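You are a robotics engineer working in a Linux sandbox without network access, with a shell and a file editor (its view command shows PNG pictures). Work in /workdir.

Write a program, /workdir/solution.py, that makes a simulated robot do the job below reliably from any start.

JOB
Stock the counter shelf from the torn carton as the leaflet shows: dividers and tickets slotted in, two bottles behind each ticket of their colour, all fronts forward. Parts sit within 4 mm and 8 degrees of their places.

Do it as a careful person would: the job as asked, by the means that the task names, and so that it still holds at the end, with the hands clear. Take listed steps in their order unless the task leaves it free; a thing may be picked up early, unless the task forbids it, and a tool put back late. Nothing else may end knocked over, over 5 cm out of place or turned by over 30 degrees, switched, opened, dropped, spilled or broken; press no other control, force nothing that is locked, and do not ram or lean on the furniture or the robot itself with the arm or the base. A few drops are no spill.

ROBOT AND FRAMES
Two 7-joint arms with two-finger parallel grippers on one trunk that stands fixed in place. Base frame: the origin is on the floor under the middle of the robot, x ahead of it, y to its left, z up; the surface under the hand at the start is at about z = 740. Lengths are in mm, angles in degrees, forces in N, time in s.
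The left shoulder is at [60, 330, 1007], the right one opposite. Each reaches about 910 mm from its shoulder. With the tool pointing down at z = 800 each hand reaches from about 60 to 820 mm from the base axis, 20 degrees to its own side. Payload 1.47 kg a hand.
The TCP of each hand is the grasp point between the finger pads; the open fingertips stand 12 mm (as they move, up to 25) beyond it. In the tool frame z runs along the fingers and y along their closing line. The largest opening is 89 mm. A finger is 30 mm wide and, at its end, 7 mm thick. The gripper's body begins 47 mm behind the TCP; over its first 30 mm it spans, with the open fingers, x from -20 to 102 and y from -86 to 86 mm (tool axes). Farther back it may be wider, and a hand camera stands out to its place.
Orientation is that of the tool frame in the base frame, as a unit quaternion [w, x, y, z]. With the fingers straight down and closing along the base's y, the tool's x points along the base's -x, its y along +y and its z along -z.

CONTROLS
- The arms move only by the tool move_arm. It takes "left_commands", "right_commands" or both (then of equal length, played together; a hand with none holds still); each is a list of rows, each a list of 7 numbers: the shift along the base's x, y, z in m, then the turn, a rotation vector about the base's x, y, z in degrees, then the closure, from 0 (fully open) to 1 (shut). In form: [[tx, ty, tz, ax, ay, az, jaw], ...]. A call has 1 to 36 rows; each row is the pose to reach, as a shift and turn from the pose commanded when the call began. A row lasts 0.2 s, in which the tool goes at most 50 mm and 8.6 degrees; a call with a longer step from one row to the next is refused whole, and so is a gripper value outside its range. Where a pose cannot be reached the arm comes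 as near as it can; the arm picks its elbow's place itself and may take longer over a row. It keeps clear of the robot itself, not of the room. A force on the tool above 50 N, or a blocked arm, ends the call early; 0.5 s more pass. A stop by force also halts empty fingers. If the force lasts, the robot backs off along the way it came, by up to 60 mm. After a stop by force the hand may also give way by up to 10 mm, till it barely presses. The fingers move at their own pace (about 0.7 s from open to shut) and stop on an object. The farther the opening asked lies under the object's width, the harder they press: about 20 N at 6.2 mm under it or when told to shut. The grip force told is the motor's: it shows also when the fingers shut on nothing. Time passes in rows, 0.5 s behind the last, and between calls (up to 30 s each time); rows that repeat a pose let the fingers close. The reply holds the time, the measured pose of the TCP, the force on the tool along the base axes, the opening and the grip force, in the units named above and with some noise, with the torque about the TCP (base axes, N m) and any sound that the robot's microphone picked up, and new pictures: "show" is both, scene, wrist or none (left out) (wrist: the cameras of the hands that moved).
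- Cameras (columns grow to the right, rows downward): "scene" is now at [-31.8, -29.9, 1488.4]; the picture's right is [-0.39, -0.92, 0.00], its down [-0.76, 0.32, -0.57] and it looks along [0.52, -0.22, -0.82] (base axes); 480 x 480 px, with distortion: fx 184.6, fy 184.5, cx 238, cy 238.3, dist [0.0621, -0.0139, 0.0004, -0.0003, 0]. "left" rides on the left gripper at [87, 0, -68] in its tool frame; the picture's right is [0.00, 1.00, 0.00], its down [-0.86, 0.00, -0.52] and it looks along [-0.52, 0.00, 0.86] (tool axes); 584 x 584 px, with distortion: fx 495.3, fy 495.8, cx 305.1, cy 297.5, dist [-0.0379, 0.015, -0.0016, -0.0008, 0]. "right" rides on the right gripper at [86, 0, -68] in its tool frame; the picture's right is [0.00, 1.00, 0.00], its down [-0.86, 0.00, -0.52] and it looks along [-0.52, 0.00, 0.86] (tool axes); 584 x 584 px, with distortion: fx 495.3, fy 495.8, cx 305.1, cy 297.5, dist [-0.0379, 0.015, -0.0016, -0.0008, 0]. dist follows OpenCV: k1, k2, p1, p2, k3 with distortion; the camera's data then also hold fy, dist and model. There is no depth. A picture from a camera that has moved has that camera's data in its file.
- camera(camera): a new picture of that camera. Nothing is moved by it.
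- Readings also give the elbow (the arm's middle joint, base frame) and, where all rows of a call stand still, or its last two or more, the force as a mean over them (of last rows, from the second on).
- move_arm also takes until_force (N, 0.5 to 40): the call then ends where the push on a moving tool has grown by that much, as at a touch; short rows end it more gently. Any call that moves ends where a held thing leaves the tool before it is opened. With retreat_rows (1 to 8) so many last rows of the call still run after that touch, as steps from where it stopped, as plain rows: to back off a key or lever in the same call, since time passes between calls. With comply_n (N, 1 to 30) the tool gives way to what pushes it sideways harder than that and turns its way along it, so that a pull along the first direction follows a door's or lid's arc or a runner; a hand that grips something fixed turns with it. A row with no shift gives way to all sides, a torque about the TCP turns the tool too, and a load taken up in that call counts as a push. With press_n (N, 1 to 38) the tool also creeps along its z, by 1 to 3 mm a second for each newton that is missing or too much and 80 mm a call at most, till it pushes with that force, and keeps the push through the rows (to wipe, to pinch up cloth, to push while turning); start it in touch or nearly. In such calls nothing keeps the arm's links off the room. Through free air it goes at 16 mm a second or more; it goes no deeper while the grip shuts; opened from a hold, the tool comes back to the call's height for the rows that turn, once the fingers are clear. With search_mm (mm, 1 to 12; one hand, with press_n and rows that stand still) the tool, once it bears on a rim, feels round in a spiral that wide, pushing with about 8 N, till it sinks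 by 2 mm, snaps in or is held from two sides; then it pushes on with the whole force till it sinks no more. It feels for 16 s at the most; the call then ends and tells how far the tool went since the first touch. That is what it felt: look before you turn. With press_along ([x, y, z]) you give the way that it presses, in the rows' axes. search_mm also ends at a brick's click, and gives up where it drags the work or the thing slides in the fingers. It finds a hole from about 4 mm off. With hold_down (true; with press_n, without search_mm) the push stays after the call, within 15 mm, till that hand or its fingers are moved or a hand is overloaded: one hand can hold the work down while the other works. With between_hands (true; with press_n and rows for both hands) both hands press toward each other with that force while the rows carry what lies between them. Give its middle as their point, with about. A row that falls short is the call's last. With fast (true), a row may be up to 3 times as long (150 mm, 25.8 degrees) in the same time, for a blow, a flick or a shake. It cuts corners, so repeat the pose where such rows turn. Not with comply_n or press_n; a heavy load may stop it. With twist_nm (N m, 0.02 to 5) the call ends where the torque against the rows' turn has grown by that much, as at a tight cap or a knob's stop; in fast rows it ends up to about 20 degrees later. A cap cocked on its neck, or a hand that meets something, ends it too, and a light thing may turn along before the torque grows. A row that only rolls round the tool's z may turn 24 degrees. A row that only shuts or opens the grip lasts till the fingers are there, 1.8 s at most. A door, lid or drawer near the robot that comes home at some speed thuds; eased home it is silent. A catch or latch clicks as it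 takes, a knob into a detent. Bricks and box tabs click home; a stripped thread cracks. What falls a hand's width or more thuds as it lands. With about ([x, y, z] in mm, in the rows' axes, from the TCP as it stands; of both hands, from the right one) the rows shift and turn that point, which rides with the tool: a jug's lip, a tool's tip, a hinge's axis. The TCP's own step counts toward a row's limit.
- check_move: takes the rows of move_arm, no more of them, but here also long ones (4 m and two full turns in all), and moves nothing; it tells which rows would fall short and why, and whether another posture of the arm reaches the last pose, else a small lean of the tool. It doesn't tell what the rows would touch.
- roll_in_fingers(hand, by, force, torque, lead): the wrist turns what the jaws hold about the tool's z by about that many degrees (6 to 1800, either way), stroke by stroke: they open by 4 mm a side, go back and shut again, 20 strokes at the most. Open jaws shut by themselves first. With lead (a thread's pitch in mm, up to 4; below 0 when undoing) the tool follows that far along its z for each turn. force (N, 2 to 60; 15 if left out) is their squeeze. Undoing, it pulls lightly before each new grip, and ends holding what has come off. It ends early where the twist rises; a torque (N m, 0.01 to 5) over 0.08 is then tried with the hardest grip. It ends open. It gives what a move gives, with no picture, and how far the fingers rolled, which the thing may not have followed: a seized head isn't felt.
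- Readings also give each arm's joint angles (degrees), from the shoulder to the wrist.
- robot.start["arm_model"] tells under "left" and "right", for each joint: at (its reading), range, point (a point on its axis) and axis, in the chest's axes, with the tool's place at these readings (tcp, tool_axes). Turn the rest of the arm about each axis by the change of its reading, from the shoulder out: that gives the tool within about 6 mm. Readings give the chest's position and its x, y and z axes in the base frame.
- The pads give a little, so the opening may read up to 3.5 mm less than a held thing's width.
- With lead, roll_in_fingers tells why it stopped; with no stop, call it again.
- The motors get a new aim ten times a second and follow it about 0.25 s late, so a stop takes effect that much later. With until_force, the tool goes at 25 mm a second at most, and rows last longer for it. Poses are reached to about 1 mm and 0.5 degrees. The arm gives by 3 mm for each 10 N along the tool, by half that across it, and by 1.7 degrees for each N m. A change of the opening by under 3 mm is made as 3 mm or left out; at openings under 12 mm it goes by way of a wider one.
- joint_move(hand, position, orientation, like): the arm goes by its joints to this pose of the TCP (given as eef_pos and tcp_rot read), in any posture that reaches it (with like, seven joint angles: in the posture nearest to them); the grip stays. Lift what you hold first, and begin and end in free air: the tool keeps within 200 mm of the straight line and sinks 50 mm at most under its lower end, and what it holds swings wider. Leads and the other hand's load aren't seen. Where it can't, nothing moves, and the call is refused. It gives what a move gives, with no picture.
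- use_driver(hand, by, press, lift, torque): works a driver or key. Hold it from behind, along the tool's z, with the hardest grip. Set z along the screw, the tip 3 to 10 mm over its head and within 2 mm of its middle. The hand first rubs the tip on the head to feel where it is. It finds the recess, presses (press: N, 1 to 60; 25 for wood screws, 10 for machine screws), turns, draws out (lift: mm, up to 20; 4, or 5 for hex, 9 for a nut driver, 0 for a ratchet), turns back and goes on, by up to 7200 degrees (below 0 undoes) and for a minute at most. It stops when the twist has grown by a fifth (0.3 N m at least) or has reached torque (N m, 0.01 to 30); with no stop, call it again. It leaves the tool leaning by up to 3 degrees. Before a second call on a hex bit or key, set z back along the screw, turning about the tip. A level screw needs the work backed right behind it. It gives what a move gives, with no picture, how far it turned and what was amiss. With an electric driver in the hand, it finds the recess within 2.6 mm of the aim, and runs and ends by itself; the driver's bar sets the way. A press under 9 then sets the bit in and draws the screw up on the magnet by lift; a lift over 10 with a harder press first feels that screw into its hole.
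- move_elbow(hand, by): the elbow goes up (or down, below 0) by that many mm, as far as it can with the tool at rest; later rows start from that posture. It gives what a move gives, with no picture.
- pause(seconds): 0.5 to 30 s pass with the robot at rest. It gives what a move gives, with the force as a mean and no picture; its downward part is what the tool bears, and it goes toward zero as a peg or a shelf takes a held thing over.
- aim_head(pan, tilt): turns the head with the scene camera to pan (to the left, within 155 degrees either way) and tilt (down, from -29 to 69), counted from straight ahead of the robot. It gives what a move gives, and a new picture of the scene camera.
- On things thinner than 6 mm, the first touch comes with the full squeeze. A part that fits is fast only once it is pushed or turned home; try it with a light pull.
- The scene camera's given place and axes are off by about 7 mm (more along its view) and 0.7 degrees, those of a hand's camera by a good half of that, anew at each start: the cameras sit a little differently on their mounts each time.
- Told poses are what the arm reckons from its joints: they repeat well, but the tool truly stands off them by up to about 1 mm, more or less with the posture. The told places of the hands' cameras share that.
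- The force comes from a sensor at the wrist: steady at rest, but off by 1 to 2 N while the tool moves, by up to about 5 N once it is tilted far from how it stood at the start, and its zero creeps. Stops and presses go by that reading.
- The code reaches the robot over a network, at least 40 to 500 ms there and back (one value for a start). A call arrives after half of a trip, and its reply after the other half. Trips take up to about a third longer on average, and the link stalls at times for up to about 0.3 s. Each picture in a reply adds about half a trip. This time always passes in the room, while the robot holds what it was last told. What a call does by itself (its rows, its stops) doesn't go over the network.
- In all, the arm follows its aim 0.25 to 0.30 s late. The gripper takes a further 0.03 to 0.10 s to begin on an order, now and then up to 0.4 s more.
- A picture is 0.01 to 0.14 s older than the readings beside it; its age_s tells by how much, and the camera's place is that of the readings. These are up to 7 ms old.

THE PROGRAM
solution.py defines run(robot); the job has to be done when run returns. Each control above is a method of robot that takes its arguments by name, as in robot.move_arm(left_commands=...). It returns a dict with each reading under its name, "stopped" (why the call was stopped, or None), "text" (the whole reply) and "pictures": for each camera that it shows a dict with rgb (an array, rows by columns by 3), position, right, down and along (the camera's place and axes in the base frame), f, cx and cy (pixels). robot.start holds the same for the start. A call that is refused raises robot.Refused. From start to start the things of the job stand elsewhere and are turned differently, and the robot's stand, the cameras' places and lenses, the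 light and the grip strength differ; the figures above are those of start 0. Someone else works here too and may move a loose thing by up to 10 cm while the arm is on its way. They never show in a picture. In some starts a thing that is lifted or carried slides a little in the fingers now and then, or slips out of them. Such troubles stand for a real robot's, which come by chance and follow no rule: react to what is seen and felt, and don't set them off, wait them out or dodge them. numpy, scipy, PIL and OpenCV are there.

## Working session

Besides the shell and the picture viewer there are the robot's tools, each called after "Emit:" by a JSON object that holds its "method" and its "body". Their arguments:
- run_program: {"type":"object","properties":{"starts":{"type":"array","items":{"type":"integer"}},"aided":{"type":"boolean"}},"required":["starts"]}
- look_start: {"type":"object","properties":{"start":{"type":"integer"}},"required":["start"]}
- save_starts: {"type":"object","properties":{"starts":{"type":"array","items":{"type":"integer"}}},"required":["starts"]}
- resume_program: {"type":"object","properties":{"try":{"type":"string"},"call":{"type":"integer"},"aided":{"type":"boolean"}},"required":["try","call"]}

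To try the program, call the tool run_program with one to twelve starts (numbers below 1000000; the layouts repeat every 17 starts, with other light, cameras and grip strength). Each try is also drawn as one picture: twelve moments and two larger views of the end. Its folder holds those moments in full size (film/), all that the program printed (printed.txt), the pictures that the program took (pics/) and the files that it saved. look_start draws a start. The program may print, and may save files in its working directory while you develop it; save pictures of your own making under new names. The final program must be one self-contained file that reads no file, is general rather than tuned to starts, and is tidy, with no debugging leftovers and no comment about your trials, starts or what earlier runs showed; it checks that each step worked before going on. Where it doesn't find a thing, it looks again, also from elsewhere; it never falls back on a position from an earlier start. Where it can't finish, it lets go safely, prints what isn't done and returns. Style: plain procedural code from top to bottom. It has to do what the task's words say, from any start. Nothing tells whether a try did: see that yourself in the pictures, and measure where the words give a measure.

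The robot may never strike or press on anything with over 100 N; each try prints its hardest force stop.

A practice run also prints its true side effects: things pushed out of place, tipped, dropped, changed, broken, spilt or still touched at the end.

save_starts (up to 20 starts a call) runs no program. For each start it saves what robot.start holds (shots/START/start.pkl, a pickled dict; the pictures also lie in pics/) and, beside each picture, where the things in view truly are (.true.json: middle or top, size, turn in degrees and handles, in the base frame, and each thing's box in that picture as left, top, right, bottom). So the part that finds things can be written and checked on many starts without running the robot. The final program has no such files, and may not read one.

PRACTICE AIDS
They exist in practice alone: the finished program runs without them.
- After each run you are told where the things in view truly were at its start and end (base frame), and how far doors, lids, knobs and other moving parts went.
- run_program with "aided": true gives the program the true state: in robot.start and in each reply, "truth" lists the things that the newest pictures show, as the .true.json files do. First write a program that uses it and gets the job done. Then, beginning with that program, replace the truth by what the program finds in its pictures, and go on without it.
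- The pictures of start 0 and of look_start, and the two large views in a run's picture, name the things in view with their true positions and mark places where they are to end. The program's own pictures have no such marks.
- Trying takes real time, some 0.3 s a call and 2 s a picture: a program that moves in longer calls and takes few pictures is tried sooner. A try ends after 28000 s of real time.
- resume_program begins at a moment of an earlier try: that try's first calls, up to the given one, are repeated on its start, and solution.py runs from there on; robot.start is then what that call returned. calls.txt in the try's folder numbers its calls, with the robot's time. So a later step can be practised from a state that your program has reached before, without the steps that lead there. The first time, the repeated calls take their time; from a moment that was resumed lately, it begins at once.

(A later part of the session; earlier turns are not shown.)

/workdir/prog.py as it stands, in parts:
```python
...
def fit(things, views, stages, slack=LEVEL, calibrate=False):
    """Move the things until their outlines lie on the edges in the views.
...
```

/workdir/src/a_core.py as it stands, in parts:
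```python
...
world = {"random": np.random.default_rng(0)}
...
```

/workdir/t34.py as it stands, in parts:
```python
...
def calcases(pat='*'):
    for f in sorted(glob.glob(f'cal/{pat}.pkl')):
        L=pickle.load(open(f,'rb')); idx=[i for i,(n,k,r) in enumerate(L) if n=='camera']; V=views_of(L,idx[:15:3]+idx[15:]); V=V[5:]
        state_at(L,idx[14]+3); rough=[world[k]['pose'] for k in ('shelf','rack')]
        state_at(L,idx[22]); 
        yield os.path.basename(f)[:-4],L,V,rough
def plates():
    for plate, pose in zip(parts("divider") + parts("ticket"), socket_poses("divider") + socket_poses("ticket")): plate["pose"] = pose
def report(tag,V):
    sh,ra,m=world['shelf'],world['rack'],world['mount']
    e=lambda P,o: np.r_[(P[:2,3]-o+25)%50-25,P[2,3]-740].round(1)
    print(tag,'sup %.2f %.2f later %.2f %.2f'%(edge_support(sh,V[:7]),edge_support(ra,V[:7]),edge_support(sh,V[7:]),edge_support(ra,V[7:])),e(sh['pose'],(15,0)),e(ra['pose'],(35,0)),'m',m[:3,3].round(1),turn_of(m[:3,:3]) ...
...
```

```bash
cd /workdir && cat src/i_handling.py src/y_run.py dev_head.py
```

```text
# ------------------------------------------------------------------ handling

def withdraw(width):
    """Open the fingers, draw them back and rise over everything."""
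    move([], width, hold=3)
    back = world["commanded"] @ frame(-Z * HOVER)
    high = shifted(back, Z * max(0, table_height() + 225 - back[2, 3]))
    move([eased(pose, pose[:3, 3]) for pose in [back] + between(back, high)], step=27)


def take(part, plan):
    """Grip the part, after a last look from just over it. False if it is not held."""
    if travel(part["pose"] @ plan["entry"] @ frame(-Z * HOVER), plan["opened"]):
        return False
    view = snapshot()
    part["views"].append(view)
    refit(part, part["views"])
    print("HOVER", round(edge_support(part, [view]), 2))
    part["doubted"] = edge_support(part, [view]) < 0.45 and not part["doubted"]
    if part["doubted"]:
        return False
    entry = part["pose"] @ plan["entry"]
    growth = fingertip(plan["width"]) - fingertip(plan["opened"])
    move([entry @ frame(-Z * HOVER), entry @ frame(Z * (growth + 3) * plan["edgewise"])], step=4, until_force=3 if plan["edgewise"] else 5)
    depth = (inverse(entry) @ measured_pose())[2, 3]
    if plan["edgewise"] and depth > -4:
        # The fingertips have found what the plate lies on. They grow longer as they shut, so they back off by that much.
        deeper = frame(Z * (depth - growth))
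        plan.update(grip=plan["grip"] @ deeper, target=plan["target"] @ deeper)
        move([entry @ deeper])
        print("EDGE", round(depth - growth, 1))
    if depth > -4:
        move([], 0, hold=3)
        if max(0.8, plan["width"] - 5) < opening() < plan["gap"] + 4:
            part["grip"] = plan["grip"]
            return True
    print("MISS", round(depth, 1), opening())
    withdraw(plan["opened"])
    return False


def lower(part, target):
    """Carry the held part over the target and let it down until it stands. Returns None, or what went amiss."""
    heights = widened(relief(others(part)), 8)
    rise = 32 - headroom(target, skin_of(placed(part["shape"]["boxes"], inverse(part["grip"])), 8), heights)
    clear_of_wall = -3 * world["shelf"]["pose"][:3, 0] * (part["kind"] == "divider")
    trouble = travel(shifted(target, Z * rise + clear_of_wall), load=part)
    if trouble:
        return trouble
    path = [shifted(target, Z * min(rise, 48) + aside) for aside in (clear_of_wall, 0)]
    trouble = move(path + [shifted(target, -Z * (0 if part["kind"] == "ticket" else 4))], step=3, until_force=4)
    early = measured_pose()[2, 3] - target[2, 3]
    print("DOWN", trouble, round(early, 1))
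    if trouble == "touch" and early > (40 if part["kind"] == "bottle" else 2):
        trouble = move([], press_n=8, search_mm=7, press_along=[0, 0, -1])
        world["commanded"] = measured_pose()
        early = measured_pose()[2, 3] - target[2, 3]
        print("SEARCH", trouble, round(early, 1))
    return "lost" if trouble == "lost" else "caught" if early > 40 else None


def drag(part, start, shift):
    """Press lightly on a fallen part with the shut fingers and slide it by the shift."""
    move([], 0, hold=3)
    if not travel(shifted(start, Z * 50), 0):
        if move([shifted(start, -Z * 14)], step=3, until_force=3) == "touch":
            move([shifted(world["commanded"], shift)], step=8, press_n=6, press_along=[0, 0, -1])
            world["commanded"] = measured_pose()
            part.update(pose=shifted(part["pose"], (measured_pose() - start)[:3, 3] * (1, 1, 0)), moves=part["moves"] + 1)
        move([eased(pose, pose[:3, 3]) for pose in between(world["commanded"], shifted(world["commanded"], Z * 200))], step=27)
    part["views"] = []


def transfer(part, plan):
    """Move the part as planned. Returns "missed", "lost" or "set down"."""
    if not take(part, plan):
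        return "missed"
    source, target = world["commanded"], plan["target"]
    near = is_near(part, plan["goal"])
    if near:
        trouble = move([shifted(source, Z), shifted(target, Z), target], step=2, until_force=10)
    else:
        trouble = lower(part, target)
    if trouble in ("caught", "short", "touch"):
        trouble = lower(part, source)
        plan = dict(plan, goal=source @ inverse(plan["grip"]), released=plan["opened"])
    part["pose"] = (measured_pose() @ inverse(plan["grip"])) if trouble == "lost" else plan["goal"]
    by_body = plan["exact"] and plan["grip"][2, 3] < 130
    unslid = trouble is None and abs(measured_pose()[2, 3] - target[2, 3]) < 2
    part.update(views=[], moves=part["moves"] + 1, squared=unslid and (by_body or part["squared"]), leeway=near * min(part["leeway"] + 0.2, 1))
    withdraw(plan["released"])
    return "lost" if trouble == "lost" else "set down"


# ------------------------------------------------------------------ the job

MOST_TRIES = 14
KINDS = ("divider", "ticket", "bottle")


def suits(part, place):
    return (part["kind"], part["colour"]) == (place["kind"], place["colour"])


def sits_at(part, place):
    """Whether the part is in the place.

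    The aim is well inside the tolerance. The part's leeway widens it with each correction, and fully once the part has passed.
    A ticket gets more, as its slot lets it lean by over 7 degrees but never by 8.
    """
    if not (suits(part, place) and part["faced"]):
        return False
    distance, angle = offset_from(part, place)
    return distance < 2.1 + 1.2 * part["leeway"] and angle < 4.3 + (4.7 if part["kind"] == "ticket" else 2.7) * part["leeway"]


def open_places():
    return [place for place in world["places"] if not any(sits_at(part, place) for part in parts(*KINDS))]


def is_loose(part):
    return not any(sits_at(part, place) for place in world["places"])


def forget(part):
    """Give up the part's pose, and note where it was last."""
    world["mishap"] = middle_of(part)
    part.update(pose=None, last_pose=part["pose"], faced=False, evidence=0.0, squared=False, views=[], leeway=0.0)


def recheck(views):
    """See that each part is still where it was. One that seems to have moved is inspected, and forgotten if it is gone."""
    for part in parts(*KINDS):
        before = part["pose"]
        if before is None:
            continue
        score = refit(part, showing(part, views))
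        distance, angle = offset_from(part, dict(pose=before))
        print("RECHECK", part["kind"], part["colour"], round(score, 2), round(distance, 1), round(angle, 1)) if score < SURE or distance > 1.8 or angle > 6 else None
        if score >= SURE and distance < 1.8 and angle < 6:
            part["pose"] = before
        elif score >= SURE and is_loose(part) and not part["views"] and not part["moves"]:
            continue
        elif not inspect(part):
            forget(part)


def take_stock(spot):
    """Look round the spot and over the whole table, check what is known, and search for all that is missing."""
    spot = np.r_[spot[:2], table_height() + 30]
    views = look_from([viewpoint(spot, yaw, 25, 400) for yaw in azimuth(spot) - np.array([255, 180, 105, 30])]) + overview()
    fit_carton(views)
    recheck(views)
    missing = [part for part in parts(*KINDS) if part["pose"] is None]
    find_bottles(views)
    for part in missing:
        if part["kind"] != "bottle":
            search_plate(part, views, spot)
        part["setbacks"] += part["pose"] is None
    world["mishap"] = None
    print("STOCK", [(p["kind"], p["colour"], None if p["pose"] is None else (middle_of(p).round().tolist(), round(tilt_of(p["pose"][:3, 2])))) for p in missing])


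def blocker_of(part, goals, exact, plan, movable):
    """One of the movable parts without which this part would be much easier to move, or None."""
    ends = np.array([middle_of(part), goals[0][1][:3, 3]])[:, :2]
    gaps = [np.linalg.norm(ends - middle_of(other)[:2], axis=1).min() for other in movable]
    near = [movable[i] for i in np.argsort(gaps) if gaps[i] < 220][:4]
    for count in range(1, len(near) + 1):
        easier = plan_for(part, goals, exact, near[:count])
        if easier and (plan is None or easier["cost"] < plan["cost"] - 12):
            return near[count - 1]
    return None


def advance(part, place=None, depth=0):
    """One move that brings the part to its place, or to where it can be gripped better, or another part out of its way."""
    if not part["views"] and not inspect(part):
        return forget(part)
    if place and sits_at(part, place):
        return
    bottles = [other for other in others(part) if other["kind"] == "bottle"]
    for movable, choices in zip(([bottle for bottle in bottles if is_loose(bottle)], bottles), itertools.tee(stages(part, place))):
        for goals, exact, limit in choices:
            plan = plan_for(part, goals, exact)
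            blocker = blocker_of(part, goals, exact, plan, movable) if goals and depth < 2 and (plan is None or plan["cost"] > 12) else None
            if blocker and (plan is None or not blocker["setbacks"]):
                advance(blocker, None, depth + 1)
                part.update(views=[], setbacks=part["setbacks"] + (blocker["setbacks"] > 0))
                return
            if plan and plan["cost"] < limit:
                print("PLAN", part["kind"], part["colour"], exact, round(plan["cost"], 1), plan["grip"][:3, 3].round(), "lean", round(tilt_of(-(part["pose"] @ plan["entry"])[:3, 2])), round(tilt_of(-(plan["goal"] @ plan["grip"])[:3, 2])), plan["opened"], plan["released"], plan["goal"][:3, 3].round())
                outcome = transfer(part, plan)
                part["setbacks"] = part["setbacks"] + 1 if outcome == "missed" and not part["doubted"] else 0
                if outcome == "lost" or not inspect(part):
                    print("RESULT lost")
                    return forget(part)
                print("RESULT", outcome, part["faced"], np.round(offset_from(part, place), 1) if place else "")
                return
    print("NOPLAN", part["kind"], part["colour"], middle_of(part).round(), len(_LOG))
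    part.update(views=[], setbacks=part["setbacks"] + 1)
    way_out = drag_plan(part) if tilt_of(part["pose"][:3, 2]) > 20 else None
    if way_out:
        print("DRAG", way_out[0][:3, 3].round(), round(tilt_of(-way_out[0][:3, 2])), way_out[1].round())
        drag(part, *way_out)
        if not inspect(part):
            forget(part)
        print("RESULT", None if part["pose"] is None else middle_of(part).round())


def next_job():
    """The next place and the part for it. Within a step of the leaflet, a part that gives trouble waits for the others."""
    jobs = [(place["step"], part["setbacks"], number, np.inf if part["pose"] is None else offset_from(part, place)[0], place, part)
            for number, place in enumerate(open_places()) for part in parts(*KINDS) if suits(part, place) and is_loose(part)]
    return min(jobs, key=lambda job: job[:4])[4:]


def stock_shelf():
    """Fill the open places. False if one of them has to be given up."""
    while open_places():
        place, part = next_job()
        place["tries"] += 1
        if place["tries"] > MOST_TRIES:
            return False
        if world["mishap"] is not None:
            take_stock(world["mishap"])
        elif part["pose"] is None:
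            take_stock((world["carton"]["pose"] if part["last_pose"] is None else part["last_pose"])[:3, 3])
        else:
            advance(part, place)
            if sits_at(part, place):
                part["leeway"] = 1.0
    return True


def review():
    """Look at the stocked shelf from all round and check each part anew."""
    shelf = world["shelf"]["pose"]
    sides = ((-60, -30), (60, -20), (0, -90), (0, -170), (0, -260))
    recheck(look_from([viewpoint(apply(shelf, (-20, y, 80)), yaw, 40, 380) for y, yaw in sides]))


def finish():
    """Stock the shelf until a review finds all in place, and tell what had to be given up."""
    while stock_shelf():
        review()
        if not open_places():
            break
    for place in open_places():
        print("Not done:", place["colour"] or "a", place["kind"], "is not in its place.")


def run(robot):
    world.update(robot=robot, reply=robot.start, arm=robot.start["arm_model"]["right"], jaw=0.0, mount=np.eye(4), zeros=np.zeros(7),
                 casts=[], places=[], mishap=None)
    world.update({kind: new_thing(kind, None) for kind in MARKS}, commanded=measured_pose())
    world["things"] = [world[kind] for kind in MARKS] + [new_thing(kind, None) for kind in ["divider"] * 3 + ["ticket"] * 4]
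    world["things"] += [new_thing("bottle", None, colour) for colour in LANES for _ in range(2)]
    stow_left_arm()
    views = find_fixtures()
    close_views = calibrate() if views else None
    if not close_views:
        print("Nothing is done: the shelf, the rack, the carton or the leaflet was not found.")
        return
    read_tickets(close_views)
    fit_carton(views + close_views)
    find_bottles(views + close_views)
    world["places"] = shelf_places()
    finish()

# ---- development wrapper
import pickle as _pk, time as _tm, traceback as _tb
_LOG = []
class _Rec:
    def __init__(s, r):
        s._r = r; s.start = r.start; s.Refused = r.Refused; s._keep('start', {}, r.start)
    def _keep(s, name, kw, rep):
        d = dict(rep)
        d['pictures'] = {k: {**p, 'rgb': cv2.imencode('.png', p['rgb'])[1]} for k, p in rep.get('pictures', {}).items()}
        d['state'] = ([(t['kind'], t['colour'], t['pose'], t['faced']) for t in world.get('things', [])], world.get('mount'), world.get('commanded')); d['zeros'] = world.get('zeros')
        _LOG.append((name, kw, d))
    def __getattr__(s, name):
        def f(**kw):
            try: rep = getattr(s._r, name)(**kw)
            except s.Refused as e:
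                _LOG.append((name, kw, {'refused': str(e)})); print('  REFUSED', name, e); raise
            s._keep(name, kw, rep)
            if 'right_eef_pos' in rep:
                ex = [l[:230].replace('the force on the tool changed by as much as was asked', 'TOUCH').split('; the commanded pose now')[0] for l in rep['text'].split('\n') if not l.startswith(('left_', 'right_', 'chest', 'head', 'time_s', 'right joints', 'stops so far'))]
                print(f"  #{len(_LOG)-1} t{rep['time_s']} {name[:5]} {rep['right_eef_pos']} w{rep['right_gripper_width']} F{rep['right_wrist_force']} j{np.round(rep['right_joint angles']).astype(int).tolist()}", 'PIC' if rep.get('pictures') else '', ex or '')
            elif name == 'check_move' and 'short' in rep['text']: print('  check', rep['text'][:200])
            return rep
        return f
_run = run
def run(robot):
    t = _tm.process_time()
    try: _run(_Rec(robot))
    except Exception: print('CRASH', _tb.format_exc())
    _pk.dump(_LOG, open('log.pkl', 'wb')); print('CPU', round(_tm.process_time() - t)); print('\n' * 3000)
```

```bash
cd /workdir && cat off.py mk.py mkres.py t34.py t35.py t36.py t37.py sh.sh ev.sh; ls cal; ls runs | tail -30; df -h /workdir /tmp
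```

```text
from dev import *
import importlib, prog, time
from prog import *
def views_of(L,idx=None):
    world.update(mount=np.eye(4),zeros=np.zeros(7),casts=[],things=[]); V=[]
    if 'arm_model' in L[0][2]: world['arm']=L[0][2]['arm_model']['right']
    for i,(n,k,r) in enumerate(L):
        if 'right_eef_pos' in r: world['reply']=r
        if 'right' in r.get('pictures',{}) and (idx is None or i in idx):
            r=decode(r); v=view_from(r['pictures']['right']); v['i']=i; v['truth']=r.get('truth',[]); V.append(v)
    return V
def truth_of(L): return list({tuple(t['centre']):t for n,k,r in L for t in r.get('truth',[])}.values())
def fixtures_true(T):
    d=max([t['centre'] for t in T if 'divider' in t['name']],key=lambda c:c[1]); rack=np.array([d[0],d[1]-100,740.]); return rack+[-20,-300,0],rack
def xyz(P): return np.round(np.r_[P[:3,3],bearing(P[:3,0])],1).tolist()
PAL=np.zeros((256,3),np.uint8); PAL[1:10]=[(0,0,0),(255,0,255),(255,255,0),(0,0,255),(0,200,0),(0,255,255),(110,60,0),(255,160,60),(200,200,200)]; PAL[0]=(120,120,120); PAL[255]=(90,0,0)
def draw(v,things,s=1.0,g=150):
    im=up((v['tones']**2-.05)*g,s,1)
    for t in things:
        p,n,o=find_edges(t,v,3)
        for u,k in zip((583.5-project(v,p))*s-.5,o): cv2.circle(im,tuple(np.round(u).astype(int).tolist()),0 if s<1.5 else 1,(0,255,0) if abs(k)<1.5 else (0,0,255),-1)
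    return im
def setup(V,survey,close):
    for k in MARKS: world[k]=new_thing(k,locate(k,survey)[1])
    world['things']=[world[k] for k in MARKS]
    plates=[new_thing(k,p) for k in ('ticket','divider') for p in socket_poses(k)]; world['things']+=plates
    for st in (((4,14),(4,8)),((3,4),(3,0),(2,0),(2,0))):
        fit([world['shelf'],world['rack']],close,st,calibrate=True)
        for p,q in zip(plates,socket_poses('ticket')+socket_poses('divider')): p['pose']=q
def restore(run,s):
    """world as after calibration; returns L, views, survey views"""
    L=load(run,s); V=views_of(L)
    world.update({k:new_thing(k,None) for k in MARKS})
    world['things']=[world[k] for k in MARKS]+[new_thing(k,None) for k in ['divider']*3+['ticket']*4]+[new_thing('bottle',None,c) for c in LANES for _ in range(2)]
    for k in MARKS: world[k]['pose']=locate(k,V[:15])[1]
    for st in (((4,14),(4,8)),((3,4),(3,0),(2,0),(2,0)),()):
        for p,q in zip(parts('divider')+parts('ticket'),socket_poses('divider')+socket_poses('ticket')): p['pose']=q
        fit([world['shelf'],world['rack']],V[15:22],st,calibrate=True)
    read_tickets(V[15:22])
    return L,V
def crop(v,p,r=70,s=1.0,cue=False,g=150):
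    u=np.round(583-project(v,np.array(p,float))).astype(int)
    im=PAL[v['cues']][::-1,::-1,::-1] if cue else up((v['tones']**2-.05)*g,1,1)
    im=cv2.copyMakeBorder(np.ascontiguousarray(im),*[400]*4,cv2.BORDER_CONSTANT)
    u=np.clip(u+400,r,1384-r); return cv2.resize(im[u[1]-r:u[1]+r,u[0]-r:u[0]+r],None,fx=s,fy=s,interpolation=cv2.INTER_CUBIC)
def state_at(L,i):
    T,m,c=L[i][2]['state']; world['things']=[dict(new_thing(k,p,col),faced=f) for k,col,p,f in T]
    for t in world['things'][:4]: world[t['kind']]=t
    z=L[i][2].get('zeros'); world.update(mount=m,commanded=c,zeros=np.zeros(7) if z is None else z); world['reply']=[r for n,k,r in L[:i+1] if 'right_eef_pos' in r][-1]
    if world['shelf']['pose'] is not None: world['places']=shelf_places()
def surveyed(run,s):
    L=load(run,s); idx=[i for i,(n,k,r) in enumerate(L) if n=='camera'][:22]; V=views_of(L,idx); state_at(L,idx[-1]+2); return L,V
def inspections(run,s):
    """yield (index, part, views) for each 3-view inspection of a log"""
    L=load(run,s); idx=[i for i,(n,k,r) in enumerate(L) if n=='camera']; views_of(L,idx[:22:3]); casts=world['casts']; a=22
    def view(i):
        world['reply']=[r for n,k,r in L[max(0,i-3):i] if 'right_eef_pos' in r][-1]; world['casts']=casts; r=decode(L[i][2]); v=view_from(r['pictures']['right']); v['truth']=r.get('truth',[]); v['i']=i; return v
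    def target(i):
        p=L[i][2]['pictures']['right']; return np.array(p['position'])+300*np.array(p['along'])
    while a+2<len(idx):
        t=np.array([target(i) for i in idx[a:a+3]])
        if np.ptp(t,axis=0).max()>6: a+=1; continue
        V=[view(i) for i in idx[a:a+3]]; j=[j for j in range(idx[a+2]+1,len(L)) if 'state' in L[j][2] and L[j][0]!='joint_move'][:1]; a+=3
        if not j: break
        state_at(L,j[0]); P=[p for p in parts('bottle','ticket','divider') if p['pose'] is not None and np.linalg.norm(middle_of(p)-t[0])<15]
        if P: yield V[0]['i'],P[0],V
import sys,glob
src=''.join(open(f).read() for f in sorted(glob.glob('src/[a-y]_*.py')))
open('prog.py','w').write(src)
extra=''.join(open(f).read() for f in sys.argv[1:] if f!='final')
open('solution.py','w').write(src.rstrip()+'\n' if 'final' in sys.argv else src+extra+open('dev_head.py').read())
"""python3 mkres.py run start call [extra code] -> solution.py that goes on from the believed state at that call"""
import numpy as np,sys,base64,pickle,os
from dev import load
run,s,i=map(int,sys.argv[1:4]); L=load(run,s); T,m,c=L[i][2]['state']
T=[(k,col,None if p is None else p.tolist(),bool(f)) for k,col,p,f in T]
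open('v/res.py','w').write(f'''
def run(robot):
    world.update(robot=robot, reply=robot.start, jaw=0.0, mount=np.array({m.tolist()}), arm={L[0][2]['arm_model']['right']}, zeros=np.array({L[i][2].get('zeros',np.zeros(7)).tolist()}), casts=[], mishap=None)
    world["commanded"] = measured_pose()
    world["things"] = [dict(new_thing(k, None if p is None else np.array(p), col), faced=f, evidence=1.1 * f, squared=f) for k, col, p, f in {T}]
    for t in world["things"][:4]: world[t["kind"]] = t
    world["places"] = shelf_places()
    for q in parts(*KINDS): q["leeway"] = 1.0 * any(suits(q, p) and q["pose"] is not None and offset_from(q, p)[0] < 4 for p in world["places"])
    {sys.argv[4] if len(sys.argv)>4 else ''}
    finish()
''')
os.system('python3 mk.py v/res.py '+' '.join(sys.argv[5:]))
from off import *
import sys,pickle,glob,os
def calcases(pat='*'):
    for f in sorted(glob.glob(f'cal/{pat}.pkl')):
        L=pickle.load(open(f,'rb')); idx=[i for i,(n,k,r) in enumerate(L) if n=='camera']; V=views_of(L,idx[:15:3]+idx[15:]); V=V[5:]
        state_at(L,idx[14]+3); rough=[world[k]['pose'] for k in ('shelf','rack')]
        state_at(L,idx[22]); 
        yield os.path.basename(f)[:-4],L,V,rough
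def plates():
    for plate, pose in zip(parts("divider") + parts("ticket"), socket_poses("divider") + socket_poses("ticket")): plate["pose"] = pose
def report(tag,V):
    sh,ra,m=world['shelf'],world['rack'],world['mount']
    e=lambda P,o: np.r_[(P[:2,3]-o+25)%50-25,P[2,3]-740].round(1)
    print(tag,'sup %.2f %.2f later %.2f %.2f'%(edge_support(sh,V[:7]),edge_support(ra,V[:7]),edge_support(sh,V[7:]),edge_support(ra,V[7:])),e(sh['pose'],(15,0)),e(ra['pose'],(35,0)),'m',m[:3,3].round(1),turn_of(m[:3,:3]).round(2),flush=True)
if __name__=='__main__':
  for name,L,V,rough in calcases(*sys.argv[1:]):
    F=[world['shelf'],world['rack']]; report(name,V)
    for _ in range(3): fit(F,V[:7],((3,4),(3,0),(2,0),(2,0)),calibrate=True); plates()
    report('   more   ',V)
    for _ in range(3): fit(F,V,((3,4),(3,0),(2,0),(2,0)),calibrate=True); plates()
    report('   all    ',V)
from t34 import *
for name,L,V,rough in calcases(*sys.argv[1:]):
    F=[world['shelf'],world['rack']]; plates(); m0=world['mount']; print(name)
    for v in V[:20]:
        world['mount']=m0; s0=[edge_support(f,[v]) for f in F]
        A=[]
        for st in ((4,6),(3,0),(2,0),(2,0)):
            J=[];R=[]
            for f in F:
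                p,n,o=find_edges(f,v,*st); ok=np.isfinite(o); p,n,o=p[ok],n[ok],o[ok]
                if not len(p): continue
                push=np.einsum("nkd,nd->nk",project(v,p[:,None]+np.eye(3))-project(v,p)[:,None],n); c=camera_of(v)
                J.append(-np.c_[push@c[:3,:3],np.radians(np.cross(p-c[:3,3],push))@c[:3,:3]]); R.append(o)
            J,R=np.concatenate(J),np.concatenate(R); x=np.zeros(6)
            for sc in (3,2,1,.7):
                w=1/(1+((J@x-R)/sc)**2); x=np.linalg.solve((J.T*w)@J+np.eye(6)*.1,(J.T*w)@R)
            world['mount']=world['mount']@frame(x[:3],turn(x[3:]))
        d=inverse(m0)@world['mount']; c0=v['told']@m0; c1=camera_of(v); tg=apply(c0,Z*300); e=apply(c1,Z*300)-tg
        r=[r for n,k,r in L[:v['i']] if 'right_eef_pos' in r][-1]; pic=L[v['i']][2]['pictures']['right']
        print(v['i'],np.round(s0,2),np.round([edge_support(f,[v]) for f in F],2),'dcam',(c1-c0)[:3,3].round(1),turn_of(c1[:3,:3]@c0[:3,:3].T).round(2),'at300',e.round(1),'j',np.round(r['right_joint angles']).astype(int),'age',pic.get('age_s'))
from t34 import *
def joint_lines(model,joints,chest):
    pose=chest.copy(); out=[]
    for j,q in zip(model['joints'],joints):
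        p,a=np.array(j['point'],float),np.array(j['axis'],float)
        out.append((apply(pose,p),pose[:3,:3]@a)); pose=pose@turned_about(np.eye(4),turn(a,q-j['at']),p)
    return out,pose
if __name__=='__main__':
  D={}
  for name,L,V,rough in calcases(*sys.argv[1:]):
    F=[world['shelf'],world['rack']]
    for _ in range(2): plates(); fit(F,V[:7],((3,4),(3,0),(2,0),(2,0)),calibrate=True)
    m0=world['mount']; fp=[f['pose'] for f in F]; rows=[]
    for v in V:
        if v['i']>V[6]['i']:
            state_at(L,v['i']); F=[world['shelf'],world['rack']]
            for f,p in zip(F,fp): f['pose']=p
        world['mount']=m0; c0=camera_of(v)
        for st in ((4,6),(3,0),(2,0),(2,0)):
            J=[];R=[];W=[]
            for k,f in enumerate(F):
                p,n,o=find_edges(f,v,*st); ok=np.isfinite(o); p,n,o=p[ok],n[ok],o[ok]
                if not len(p): continue
                push=np.einsum("nkd,nd->nk",project(v,p[:,None]+np.eye(3))-project(v,p)[:,None],n); c=camera_of(v)
                J.append(-np.c_[push@c[:3,:3],np.radians(np.cross(p-c[:3,3],push))@c[:3,:3]]); R.append(o); W.append((np.full(len(o),k),p,push))
            if not J: break
            J,R=np.concatenate(J),np.concatenate(R); x=np.zeros(6)
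            for sc in (3,2,1,.7):
                w=1/(1+((J@x-R)/sc)**2); x=np.linalg.solve((J.T*w)@J+np.eye(6)*.1,(J.T*w)@R)
            last=inverse(m0)@world['mount']; world['mount']=world['mount']@frame(x[:3],turn(x[3:]))
        if not len(J) or len(R)<150: continue
        r=[r for n,k,r in L[:v['i']] if 'right_eef_pos' in r][-1]
        k,p,push=(np.concatenate(a) for a in zip(*W))
        rows.append(dict(i=v['i'],cam=c0,J=J,R=R+J@np.r_[last[:3,3],turn_of(last[:3,:3])],w=w,k=k,p=p,push=push,joints=r['right_joint angles']))
    pickle.dump((rows,fp,L[0][2]['arm_model']['right'],m0),open(f'/tmp/lin_{name}.pkl','wb'))
from off import *
import glob,pickle,sys
def lines(model,joints):
    pose=frame((0,0,1007)); P=[];A=[]
    for p,a,at,q in zip(model['point'],model['axis'],model['at'],joints):
        p,a=np.array(p),np.array(a); P.append(apply(pose,p)); A.append(pose[:3,:3]@a); pose=pose@turned_about(np.eye(4),turn(a,q-at),p)
    return np.array(P),np.array(A),apply(pose,model['tcp'])
def design(r,fp,model):
    n=len(r['R']); f=np.zeros((n,8))
    for k in (0,1):
        m=r['k']==k; f[m,4*k:4*k+4]=np.c_[r['push'][m],np.radians(np.cross(r['p'][m]-fp[k][:3,3],r['push'][m]))[:,2]]
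    P,A,tcp=lines(model,r['joints'])
    q=np.array([-np.sum(np.radians(np.cross(a,r['p']-p))*r['push'],1) for p,a in zip(P,A)]).T
    tau=np.array([np.cross(tcp-p,-Z)@a for p,a in zip(P,A)])/500
    return np.c_[f,r['J']],q,q*tau,-r['push']
def run(rows,fp,model,use,train,sq=0.1):
    D=[design(r,fp,model) for r in rows]
    M=[np.concatenate([d[0]]+[d[u] for u in use],1) for d in D]
    pri=np.r_[np.tile([30,30,2,30],2),[5]*3,[.5]*3,[sq]*7*len(use)]
    H=np.diag(1/pri**2); g=0; eff=[]
    for m,d,r in zip(M,D,rows):
        w=r['w']*.3; T=d[3]; S=np.linalg.inv((T.T*w)@T+np.eye(3)/.25**2); eff.append((w,T))
        if r['i']<=train:
            B=(m.T*w)@T; H=H+(m.T*w)@m-B@S@B.T; g=g+(m.T*w)@r['R']-B@S@(T.T*w)@r['R']
    x=np.linalg.solve(H,g); e=[]
    for m,r,(w,T) in zip(M,rows,eff):
        e.append(np.linalg.solve((T.T*w)@T+np.eye(3),(T.T*w)@(r['R']-m@x)))
    return x,np.array(e)
if __name__=='__main__':
  tot=[]
  for f in sorted(glob.glob('/tmp/lin_*')):
    rows,fp,model,m0=pickle.load(open(f,'rb')); first=rows[6]['i']; late=np.array([r['i']>first for r in rows]); o=[]
    for use,train in (((),first),((),999),((1,),first),((1,),999),((2,),999),((1,2),999)):
        x,e=run(rows,fp,model,use,train); o.append(np.sqrt((e[late]**2).sum(1).mean()))
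        if use==(1,) and train==999: X=x
    tot.append(o); e=lambda P,o: (P[:2,3]-o+25)%50-25
    print(f[9:-4],len(rows),np.round(o,2),'q',X[14:].round(2),'shelf',(e(fp[0],(15,0))+X[:2]).round(1),(fp[0][2,3]+X[2]-740).round(1))
  print(np.mean(tot,0).round(2))
#!/bin/bash
# summary of a try
grep -v '^$' $1/printed.txt | grep -vE "^  #[0-9]+ .*\] +(PIC )?$|left joints|TOUCH" | sed -e 's/ j\[[^]]*\]//' -e 's/np.float64//g' -e 's/  */ /g' -e 's/\. / /g' -e 's/\.\]/]/g' -e 's/None //' -e 's/set down //' | cut -c1-${2:-200} | awk '/^(DRAG|HOVER|DOWN|FACING|SEARCH|RESULT|EDGE|MISS|CUT)/{printf " | %s",$0; next} /^REVIEW/{if(!r)printf "\nREVIEW"; r=1; $1="";printf " |%s",$0; next} {r=0; printf "\n%s",$0} END{print ""}' | sed -e 's/HOVER/H/' -e 's/RESULT/R/' -e 's/DOWN/D/g' -e 's/^PLAN //'
#!/bin/bash
# only what is unusual in the tries of one run
for d in runs/$1_start*; do echo "== $d"; ./sh.sh $d 300 | python3 -c "
import sys,re
n=0
for l in sys.stdin.read().split('\n'):
    m=re.search(r'R True \[ *([\d.]+) +([\d.]+) *\]',l); h=re.search(r'H ([\d.]+)',l); d=re.search(r'D (touch )?(-?[\d.]+)',l); c=re.search(r'(True|False) ([\d.]+) \[',l)
    if l.startswith('REVIEW'):
        print('REVIEW',' |'.join(x for x in l.split('|')[1:] if (lambda f:f[0]<0.75 or f[1]>2.2 or f[2]>4)([float(v) for v in re.findall(r'[\d.]+',x)]))); continue
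    plain=c and h and float(h[1])>0.5 and 'SEARCH' not in l and (not d or abs(float(d[2]))<1.5) and 'R True' in l and (float(c[2])<20 or not d) and (c[1]=='False' or (m and (float(m[1])<2.2 or 7<float(m[1])<12) and float(m[2])<4))
    if plain: n+=1
    elif l: print(l)
print(n,'plain moves')
"; done
017_start0.pkl
017_start4.pkl
017_start7.pkl
017_start9.pkl
021_start1.pkl
021_start10.pkl
021_start5.pkl
023_start100.pkl
023_start101.pkl
023_start102.pkl
023_start103.pkl
023_start104.pkl
023_start105.pkl
024_start107.pkl
024_start108.pkl
024_start109.pkl
024_start110.pkl
024_start111.pkl
024_start112.pkl
024_start120.pkl
017_start7
017_start9
018_start1
018_start10
018_start5
019_start1
020_start10
020_start5
021_start1
021_start10
021_start5
022_start5
023_start100
023_start101
023_start102
023_start103
023_start104
023_start105
024_start106
024_start107
024_start108
024_start109
024_start110
024_start111
024_start112
024_start113
024_start114
024_start115
024_start116
024_start120
Filesystem      Size  Used Avail Use% Mounted on
/dev/vda        252G   11G   72G  13% /
/dev/vda        252G   11G   72G  13% /
```

```bash
cd /workdir && cat > t38.py <<'EOF'
from t34 import *
def fit_fixtures(views):
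    shelf, rack = world["shelf"], world["rack"]
    def run(stages):
        for st in stages:
            plates(); fit([shelf, rack], views, st, calibrate=True)
        plates()
    start=[shelf['pose'],rack['pose']]
    t=time.time()
    run((((4,14),(4,8)),)+(((3,4),(3,0),(2,0)),)*3)
    return time.time()-t
for name,L,V,rough in calcases(*sys.argv[1:]):
    F=[world['shelf'],world['rack']]; report(name,V)
    for f,p in zip(F,rough): f['pose']=p
    world.update(mount=np.eye(4),zeros=np.zeros(7))
    t=fit_fixtures(V[:7]); report('   new %.0fs   '%t,V); print('      ',world['zeros'].round(2))
EOF
timeout 570 python3 t38.py '024*'
```

```text
024_start107 sup 0.91 0.86 later 0.64 0.82 [1.5 0.6 0.1] [1.3 0.6 0.1] m [ 1.5  1.5 -4.6] [ 0.15 -0.01 -0.16]
   new 1s    sup 0.91 0.86 later 0.68 0.89 [1.3 1.1 0.1] [0.9 1.1 0.1] m [ 1.5  1.2 -4.1] [ 0.17 -0.01 -0.12]
       [ 0.   -0.11  0.06  0.05 -0.01  0.02 -0.  ]
024_start108 sup 0.88 0.85 later 0.67 0.85 [-0.4 -0.   0. ] [-0.9 -0.2  0.1] m [ 4.4  0.1 -4.9] [-0.21  0.27 -0.45]
   new 1s    sup 0.88 0.84 later 0.65 0.82 [ 0.1  0.2 -0.1] [-0.5  0.1 -0. ] m [ 4.5 -0.8 -3.6] [-0.22  0.24 -0.44]
       [-0.   -0.1   0.05 -0.07 -0.04  0.07 -0.  ]
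024_start109 sup 0.92 0.91 later 0.77 0.91 [ 0.7  0.6 -0.1] [ 0.5  0.4 -0.1] m [-1.7  2.1 -1.6] [-0.04  0.37  0.33]
   new 1s    sup 0.92 0.91 later 0.78 0.91 [0.9 0.3 0.1] [0.8 0.2 0.1] m [-1.6  2.  -1.4] [-0.04  0.35  0.34]
       [ 0.   -0.04 -0.02 -0.   -0.01  0.02  0.  ]
024_start110 sup 0.89 0.87 later 0.54 0.56 [ 0.7 -0.   0.1] [ 0.4 -0.   0. ] m [-1.5  3.5 -3.8] [-0.02  0.59 -0.34]
   new 1s    sup 0.90 0.86 later 0.69 0.81 [-0.1  4.4  0.1] [-2.7  4.6  0.1] m [-1.8  3.6 -4.2] [-0.02  0.61 -0.26]
       [-0.    0.01  0.53  0.05 -0.12 -0.04 -0.  ]
024_start111 sup 0.91 0.87 later 0.69 0.85 [0.2 1.  0.1] [-0.1  0.9  0.2] m [2.2 2.3 0.6] [0.25 0.24 0.35]
   new 1s    sup 0.90 0.86 later 0.71 0.88 [ 0.8  0.8 -0.1] [0.7 0.7 0. ] m [2.5 1.9 1.3] [0.25 0.19 0.35]
       [ 0.   -0.06 -0.02  0.02 -0.03 -0.05  0.  ]
024_start112 sup 0.72 0.88 later 0.66 0.76 [-1.   4.6 -0.1] [-0.8 -0.4 -0.5] m [-5.5  4.5 -0.9] [-0.25  0.06  0.21]
   new 1s    sup 0.89 0.88 later 0.80 0.87 [-1.  -0.  -0.3] [-1.  -0.  -0.2] m [-5.4  4.  -0.4] [-0.25  0.06  0.16]
       [ 0.   -0.11  0.01 -0.    0.05  0.05  0.  ]
024_start120 sup 0.93 0.90 later 0.68 0.87 [0.5 1.3 0.1] [0.3 1.3 0.3] m [-3.1  1.3  6.6] [-0.01 -0.27 -0.57]
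   new 1s    sup 0.93 0.90 later 0.71 0.92 [-0.3  1.   0.4] [-0.3  0.9  0.4] m [-3.   1.3  6.7] [ 0.02 -0.29 -0.5 ]
       [ 0.   -0.07  0.01  0.03 -0.01  0.11 -0.  ]
```

```bash
cd /workdir && ./sh.sh runs/024_start110 260 | cut -c1-260 | head -70; cat t33.py
```

```text
divider True 0.0 [ 0 0 43] lean 0 0 24 24 [ 616 -180 770] | H 0.33 | R missed True [247.3 0.6]
divider True 0.0 [ 0 0 43] lean 1 0 24 24 [ 616 -180 770] | H 0.33 | D touch 0.7 | R True [1.6 0.3]
divider True 0.3 [-1 -0 43] lean 5 5 24 24 [ 616 -250 770] | H 0.43 | R missed True [3.588e+02 3.000e-01]
divider True 0.3 [-1 0 43] lean 5 5 24 24 [ 616 -250 770] | H 0.45 | D touch 0.6 | R True [1.6 0.4]
divider True 3.2 [-3 0 42] lean 15 15 24 24 [ 616 -320 770] | H 0.35 | R missed True [471.5 1.1]
divider True 3.2 [-3 0 42] lean 15 15 24 24 [ 616 -320 770] | H 0.49 | D touch 3.7
 #124 t438.3 move_ [614.4, -319.0, 812.2] w4.0 F[-6.5, -6.5, 7.6] ['the right tool went since the first touch: [2.1, 0.6, -0.8]'] | SEARCH -0.2 | R True [1.8 0.4]
ticket pink True 0.0 [ 0 -0 46] lean 1 0 24 24 [ 540 -145 760] | H 0.59 | D -0.9 | R True [1.3 1.3]
ticket yellow False 5.6 [ 4 -0 45] lean 20 20 24 24 [611 -22 748] | H 0.76 | D touch 7.2
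 #166 t607.3 move_ [608.5, -26.1, 792.1] w4.0 F[3.9, 1.6, 2.9] ['the right tool went since the first touch: [-1.9, -0.5, -0.3]'] | SEARCH short -0.8 | R True [206.1 0.6]
ticket yellow True 0.0 [ 0 -0 46] lean 0 0 24 24 [ 540 -215 760] | H 0.54 | D 0.6 | R True [1.1 3.5]
bottle pink False 2.1 [ 0 0 100] lean 0 0 51 51 [ 400 -160 740] | H 0.43 | R missed True 
bottle pink False 2.1 [ 0 0 100] lean 0 0 51 51 [ 400 -160 740] | H 0.69 | D touch -0.9 | R True 
ticket blue True 0.0 [ 0 -0 46] lean 0 0 24 24 [ 540 -285 760] | H 0.87 | D -0.3 | R True [0.8 0.4]
ticket black True 7.3 [-1 -0 48] lean 5 5 24 18 [ 540 -355 760] | H 0.54 | D 0.7 | R True [2.5 2.8]
bottle blue False 1.9 [ 0 0 100] lean 0 0 51 51 [ 400 -500 740] | H 0.53 | D touch 0.3 | R True 
bottle pink True 1.2 [ 0 0 100] lean 0 0 51 51 [ 638 -145 770] | H 0.65 | D touch -0.6 | R True [0.4 0 ]
bottle yellow True 0.4 [ 0 0 100] lean 0 0 51 51 [ 638 -215 770] | H 0.62 | D touch -0.1 | R True [0.8 0 ]
bottle blue True 0.0 [ 0 0 100] lean 0 0 51 51 [ 638 -285 770] | H 0.53 | D touch -0.3 | R True [1.5 0 ]
bottle black True 0.0 [ 0 0 100] lean 0 0 51 51 [ 638 -355 770] | H 0.53 | D touch -0.3 | R True [1.5 0 ]
bottle pink True 24.3 [ 4 0 114] lean 20 20 50 39 [ 582 -145 770] | H 0.36 | FACING 0.56 | R missed True [524 61.2]
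bottle pink True 24.3 [ 4 0 114] lean 20 20 50 39 [ 582 -145 770] | H 0.31 | D touch -1.0 | FACING 0.69 | R True [11.1 0 ]
bottle pink True 29.0 [ 0 0 135] lean 0 0 47 34 [ 593 -145 770] | H 0.68 | R True [1.2 0 ] | FACING -0.45
bottle yellow False 32.4 [ 6 0 98] lean 30 30 62 62 [ 480 -680 740] | H 0.4 | R missed True [398.9 52.7]
bottle yellow False 32.4 [ 6 0 98] lean 30 30 62 62 [ 480 -680 740] | H 0.35 | D touch -0.7 | R True [479.1 78.6]
bottle yellow True 14.8 [ 0 0 108] lean 0 0 51 40 [ 582 -215 770] | H 0.56 | D touch -1.0 | R True [11.6 0 ]
bottle yellow True 29.0 [ 0 0 135] lean 0 0 47 34 [ 593 -215 770] | H 0.79 | R True [0.6 0 ]
RECHECK divider 0.92 1.8 0.5
RECHECK divider 0.91 1.8 0.3
RECHECK bottle black 0.42 0.0 0.0
STOCK [('bottle', 'blue', None), ('bottle', 'black', ([611.0, -779.0, 807.0], 0))]
bottle black False 20.1 [-3 0 99] lean 15 15 62 62 [ 480 -720 740] | H 0.5 | D touch -0.7 | R True [383.7 105 ]
bottle black True 14.8 [ 0 0 108] lean 0 0 51 40 [ 582 -355 770] | H 0.6 | D touch -0.8 | R True [10.2 0 ]
bottle black True 29.0 [ 0 0 135] lean 0 0 47 34 [ 593 -355 770] | H 0.61 | R True [0.9 0 ]
RECHECK divider 0.91 2.2 0.5
RECHECK ticket pink 0.92 1.9 1.8
RECHECK ticket black 0.87 1.9 1.5
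STOCK [('ticket', 'black', ([337.0, 347.0, 756.0], 110)), ('bottle', 'blue', ([569.0, -650.0, 813.0], 0))]
 #641 t2351.7 move_ [242.4, 236.6, 945.7] w88.8 F[-0.6, -1.4, -0.5] ['right hand out of reach, approached as far as the arm can: row 18 (row 18: the arm would meet the other arm; short by 13.0 mm and 0.0 degrees)']
RECHECK divider 0.89 1.8 0.1
RECHECK ticket pink 0.92 2.4 1.2
RECHECK bottle blue 0.84 0.7 6.2
RECHECK bottle black 0.87 1.8 0.0 | FACING 0.4
STOCK [('ticket', 'black', ([540.0, -355.0, 777.0], 3))]
bottle black False 28.2 [ 0 0 135] lean 0 0 36 47 [ 440 -540 740] | H 0.53 | D touch -0.7 | R True 
bottle black True 14.8 [ 0 0 108] lean 0 0 51 40 [ 582 -355 770] | H 0.49 | D touch -0.7 | R lost
RECHECK ticket black 0.72 2.0 1.9
STOCK [('ticket', 'black', ([337.0, 345.0, 757.0], 69)), ('bottle', 'black', ([583.0, -354.0, 837.0], 0))]
 #795 t2862.7 move_ [241.8, 235.3, 945.0] w88.8 F[-0.1, -1.8, -0.3] ['right hand out of reach, approached as far as the arm can: row 18 (row 18: the arm would meet the other arm; short by 13.0 mm and 0.0 degrees)']
RECHECK ticket blue 0.94 2.2 1.6
RECHECK ticket pink 0.9 2.9 0.8
STOCK [('ticket', 'black', ([546.0, -355.0, 781.0], 20))]
bottle black False 11.2 [ 0 0 108] lean 0 0 40 51 [ 400 -500 740] | H 0.44 | R missed True 
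bottle black False 11.2 [ 0 0 108] lean 0 0 40 51 [ 400 -500 740] | H 0.54 | D touch 1.9 | R True 
bottle black True 14.8 [ 0 0 108] lean 0 0 51 40 [ 582 -355 770] | H 0.68 | D touch 0.0 | R True [11.4 0 ]
bottle black True 29.0 [ 0 0 135] lean 0 0 47 34 [ 593 -355 770] | H 0.61 | R True [1.3 0 ]
bottle blue True 14.8 [ 0 0 108] lean 0 0 51 40 [ 582 -285 770] | H 0.59 | D touch -0.9 | R lost
RECHECK divider 0.86 2.1 0.7
RECHECK divider 0.65 0.0 0.0
STOCK [('divider', None, ([688.0, -321.0, 811.0], 173)), ('bottle', 'blue', ([582.0, -285.0, 838.0], 0))]
RECHECK ticket pink 0.92 2.1 1.2
RECHECK ticket black 0.8 4.3 4.6
STOCK [('divider', None, ([616.0, -320.0, 800.0], 1)), ('ticket', 'black', ([284.0, 344.0, 758.0], 68))]
 #1067 t3758.0 move_ [223.8, 372.3, 951.8] w88.8 F[0.2, -1.4, 0.9] ['right hand out of reach, approached as far as the arm can: row 8 (row 8: the arm would meet the other arm; short by 10.0 mm and 6.0 degrees)']
RECHECK ticket blue 0.93 2.0 1.0
RECHECK ticket pink 0.91 2.6 2.0
STOCK [('ticket', 'black', ([544.0, -356.0, 781.0], 16))]
Not done: black ticket is not in its place.
Not done: blue bottle is not in its place.
from off import *
import sys
run,s=map(int,sys.argv[1].split(':')); L=load(run,s); want=list(map(int,sys.argv[2:])); cams=[i for i,(n,k,r) in enumerate(L) if n=='camera']
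want=[min(cams,key=lambda c:abs(c-w)) for w in want]
V=views_of(L,cams[:22:4]+want); ims=[]
for v in V:
    if v['i'] in want:
        state_at(L,v['i']+1); im=draw(v,[t for t in others() if t['kind']!='leaflet'],1.0,150); cv2.putText(im,str(v['i']),(5,20),0,.7,(0,255,255),2); ims.append(im)
while len(ims)%3: ims.append(ims[0]*0)
cv2.imwrite('v/a.png',np.vstack([np.hstack(ims[k:k+3]) for k in range(0,len(ims),3)]))
```

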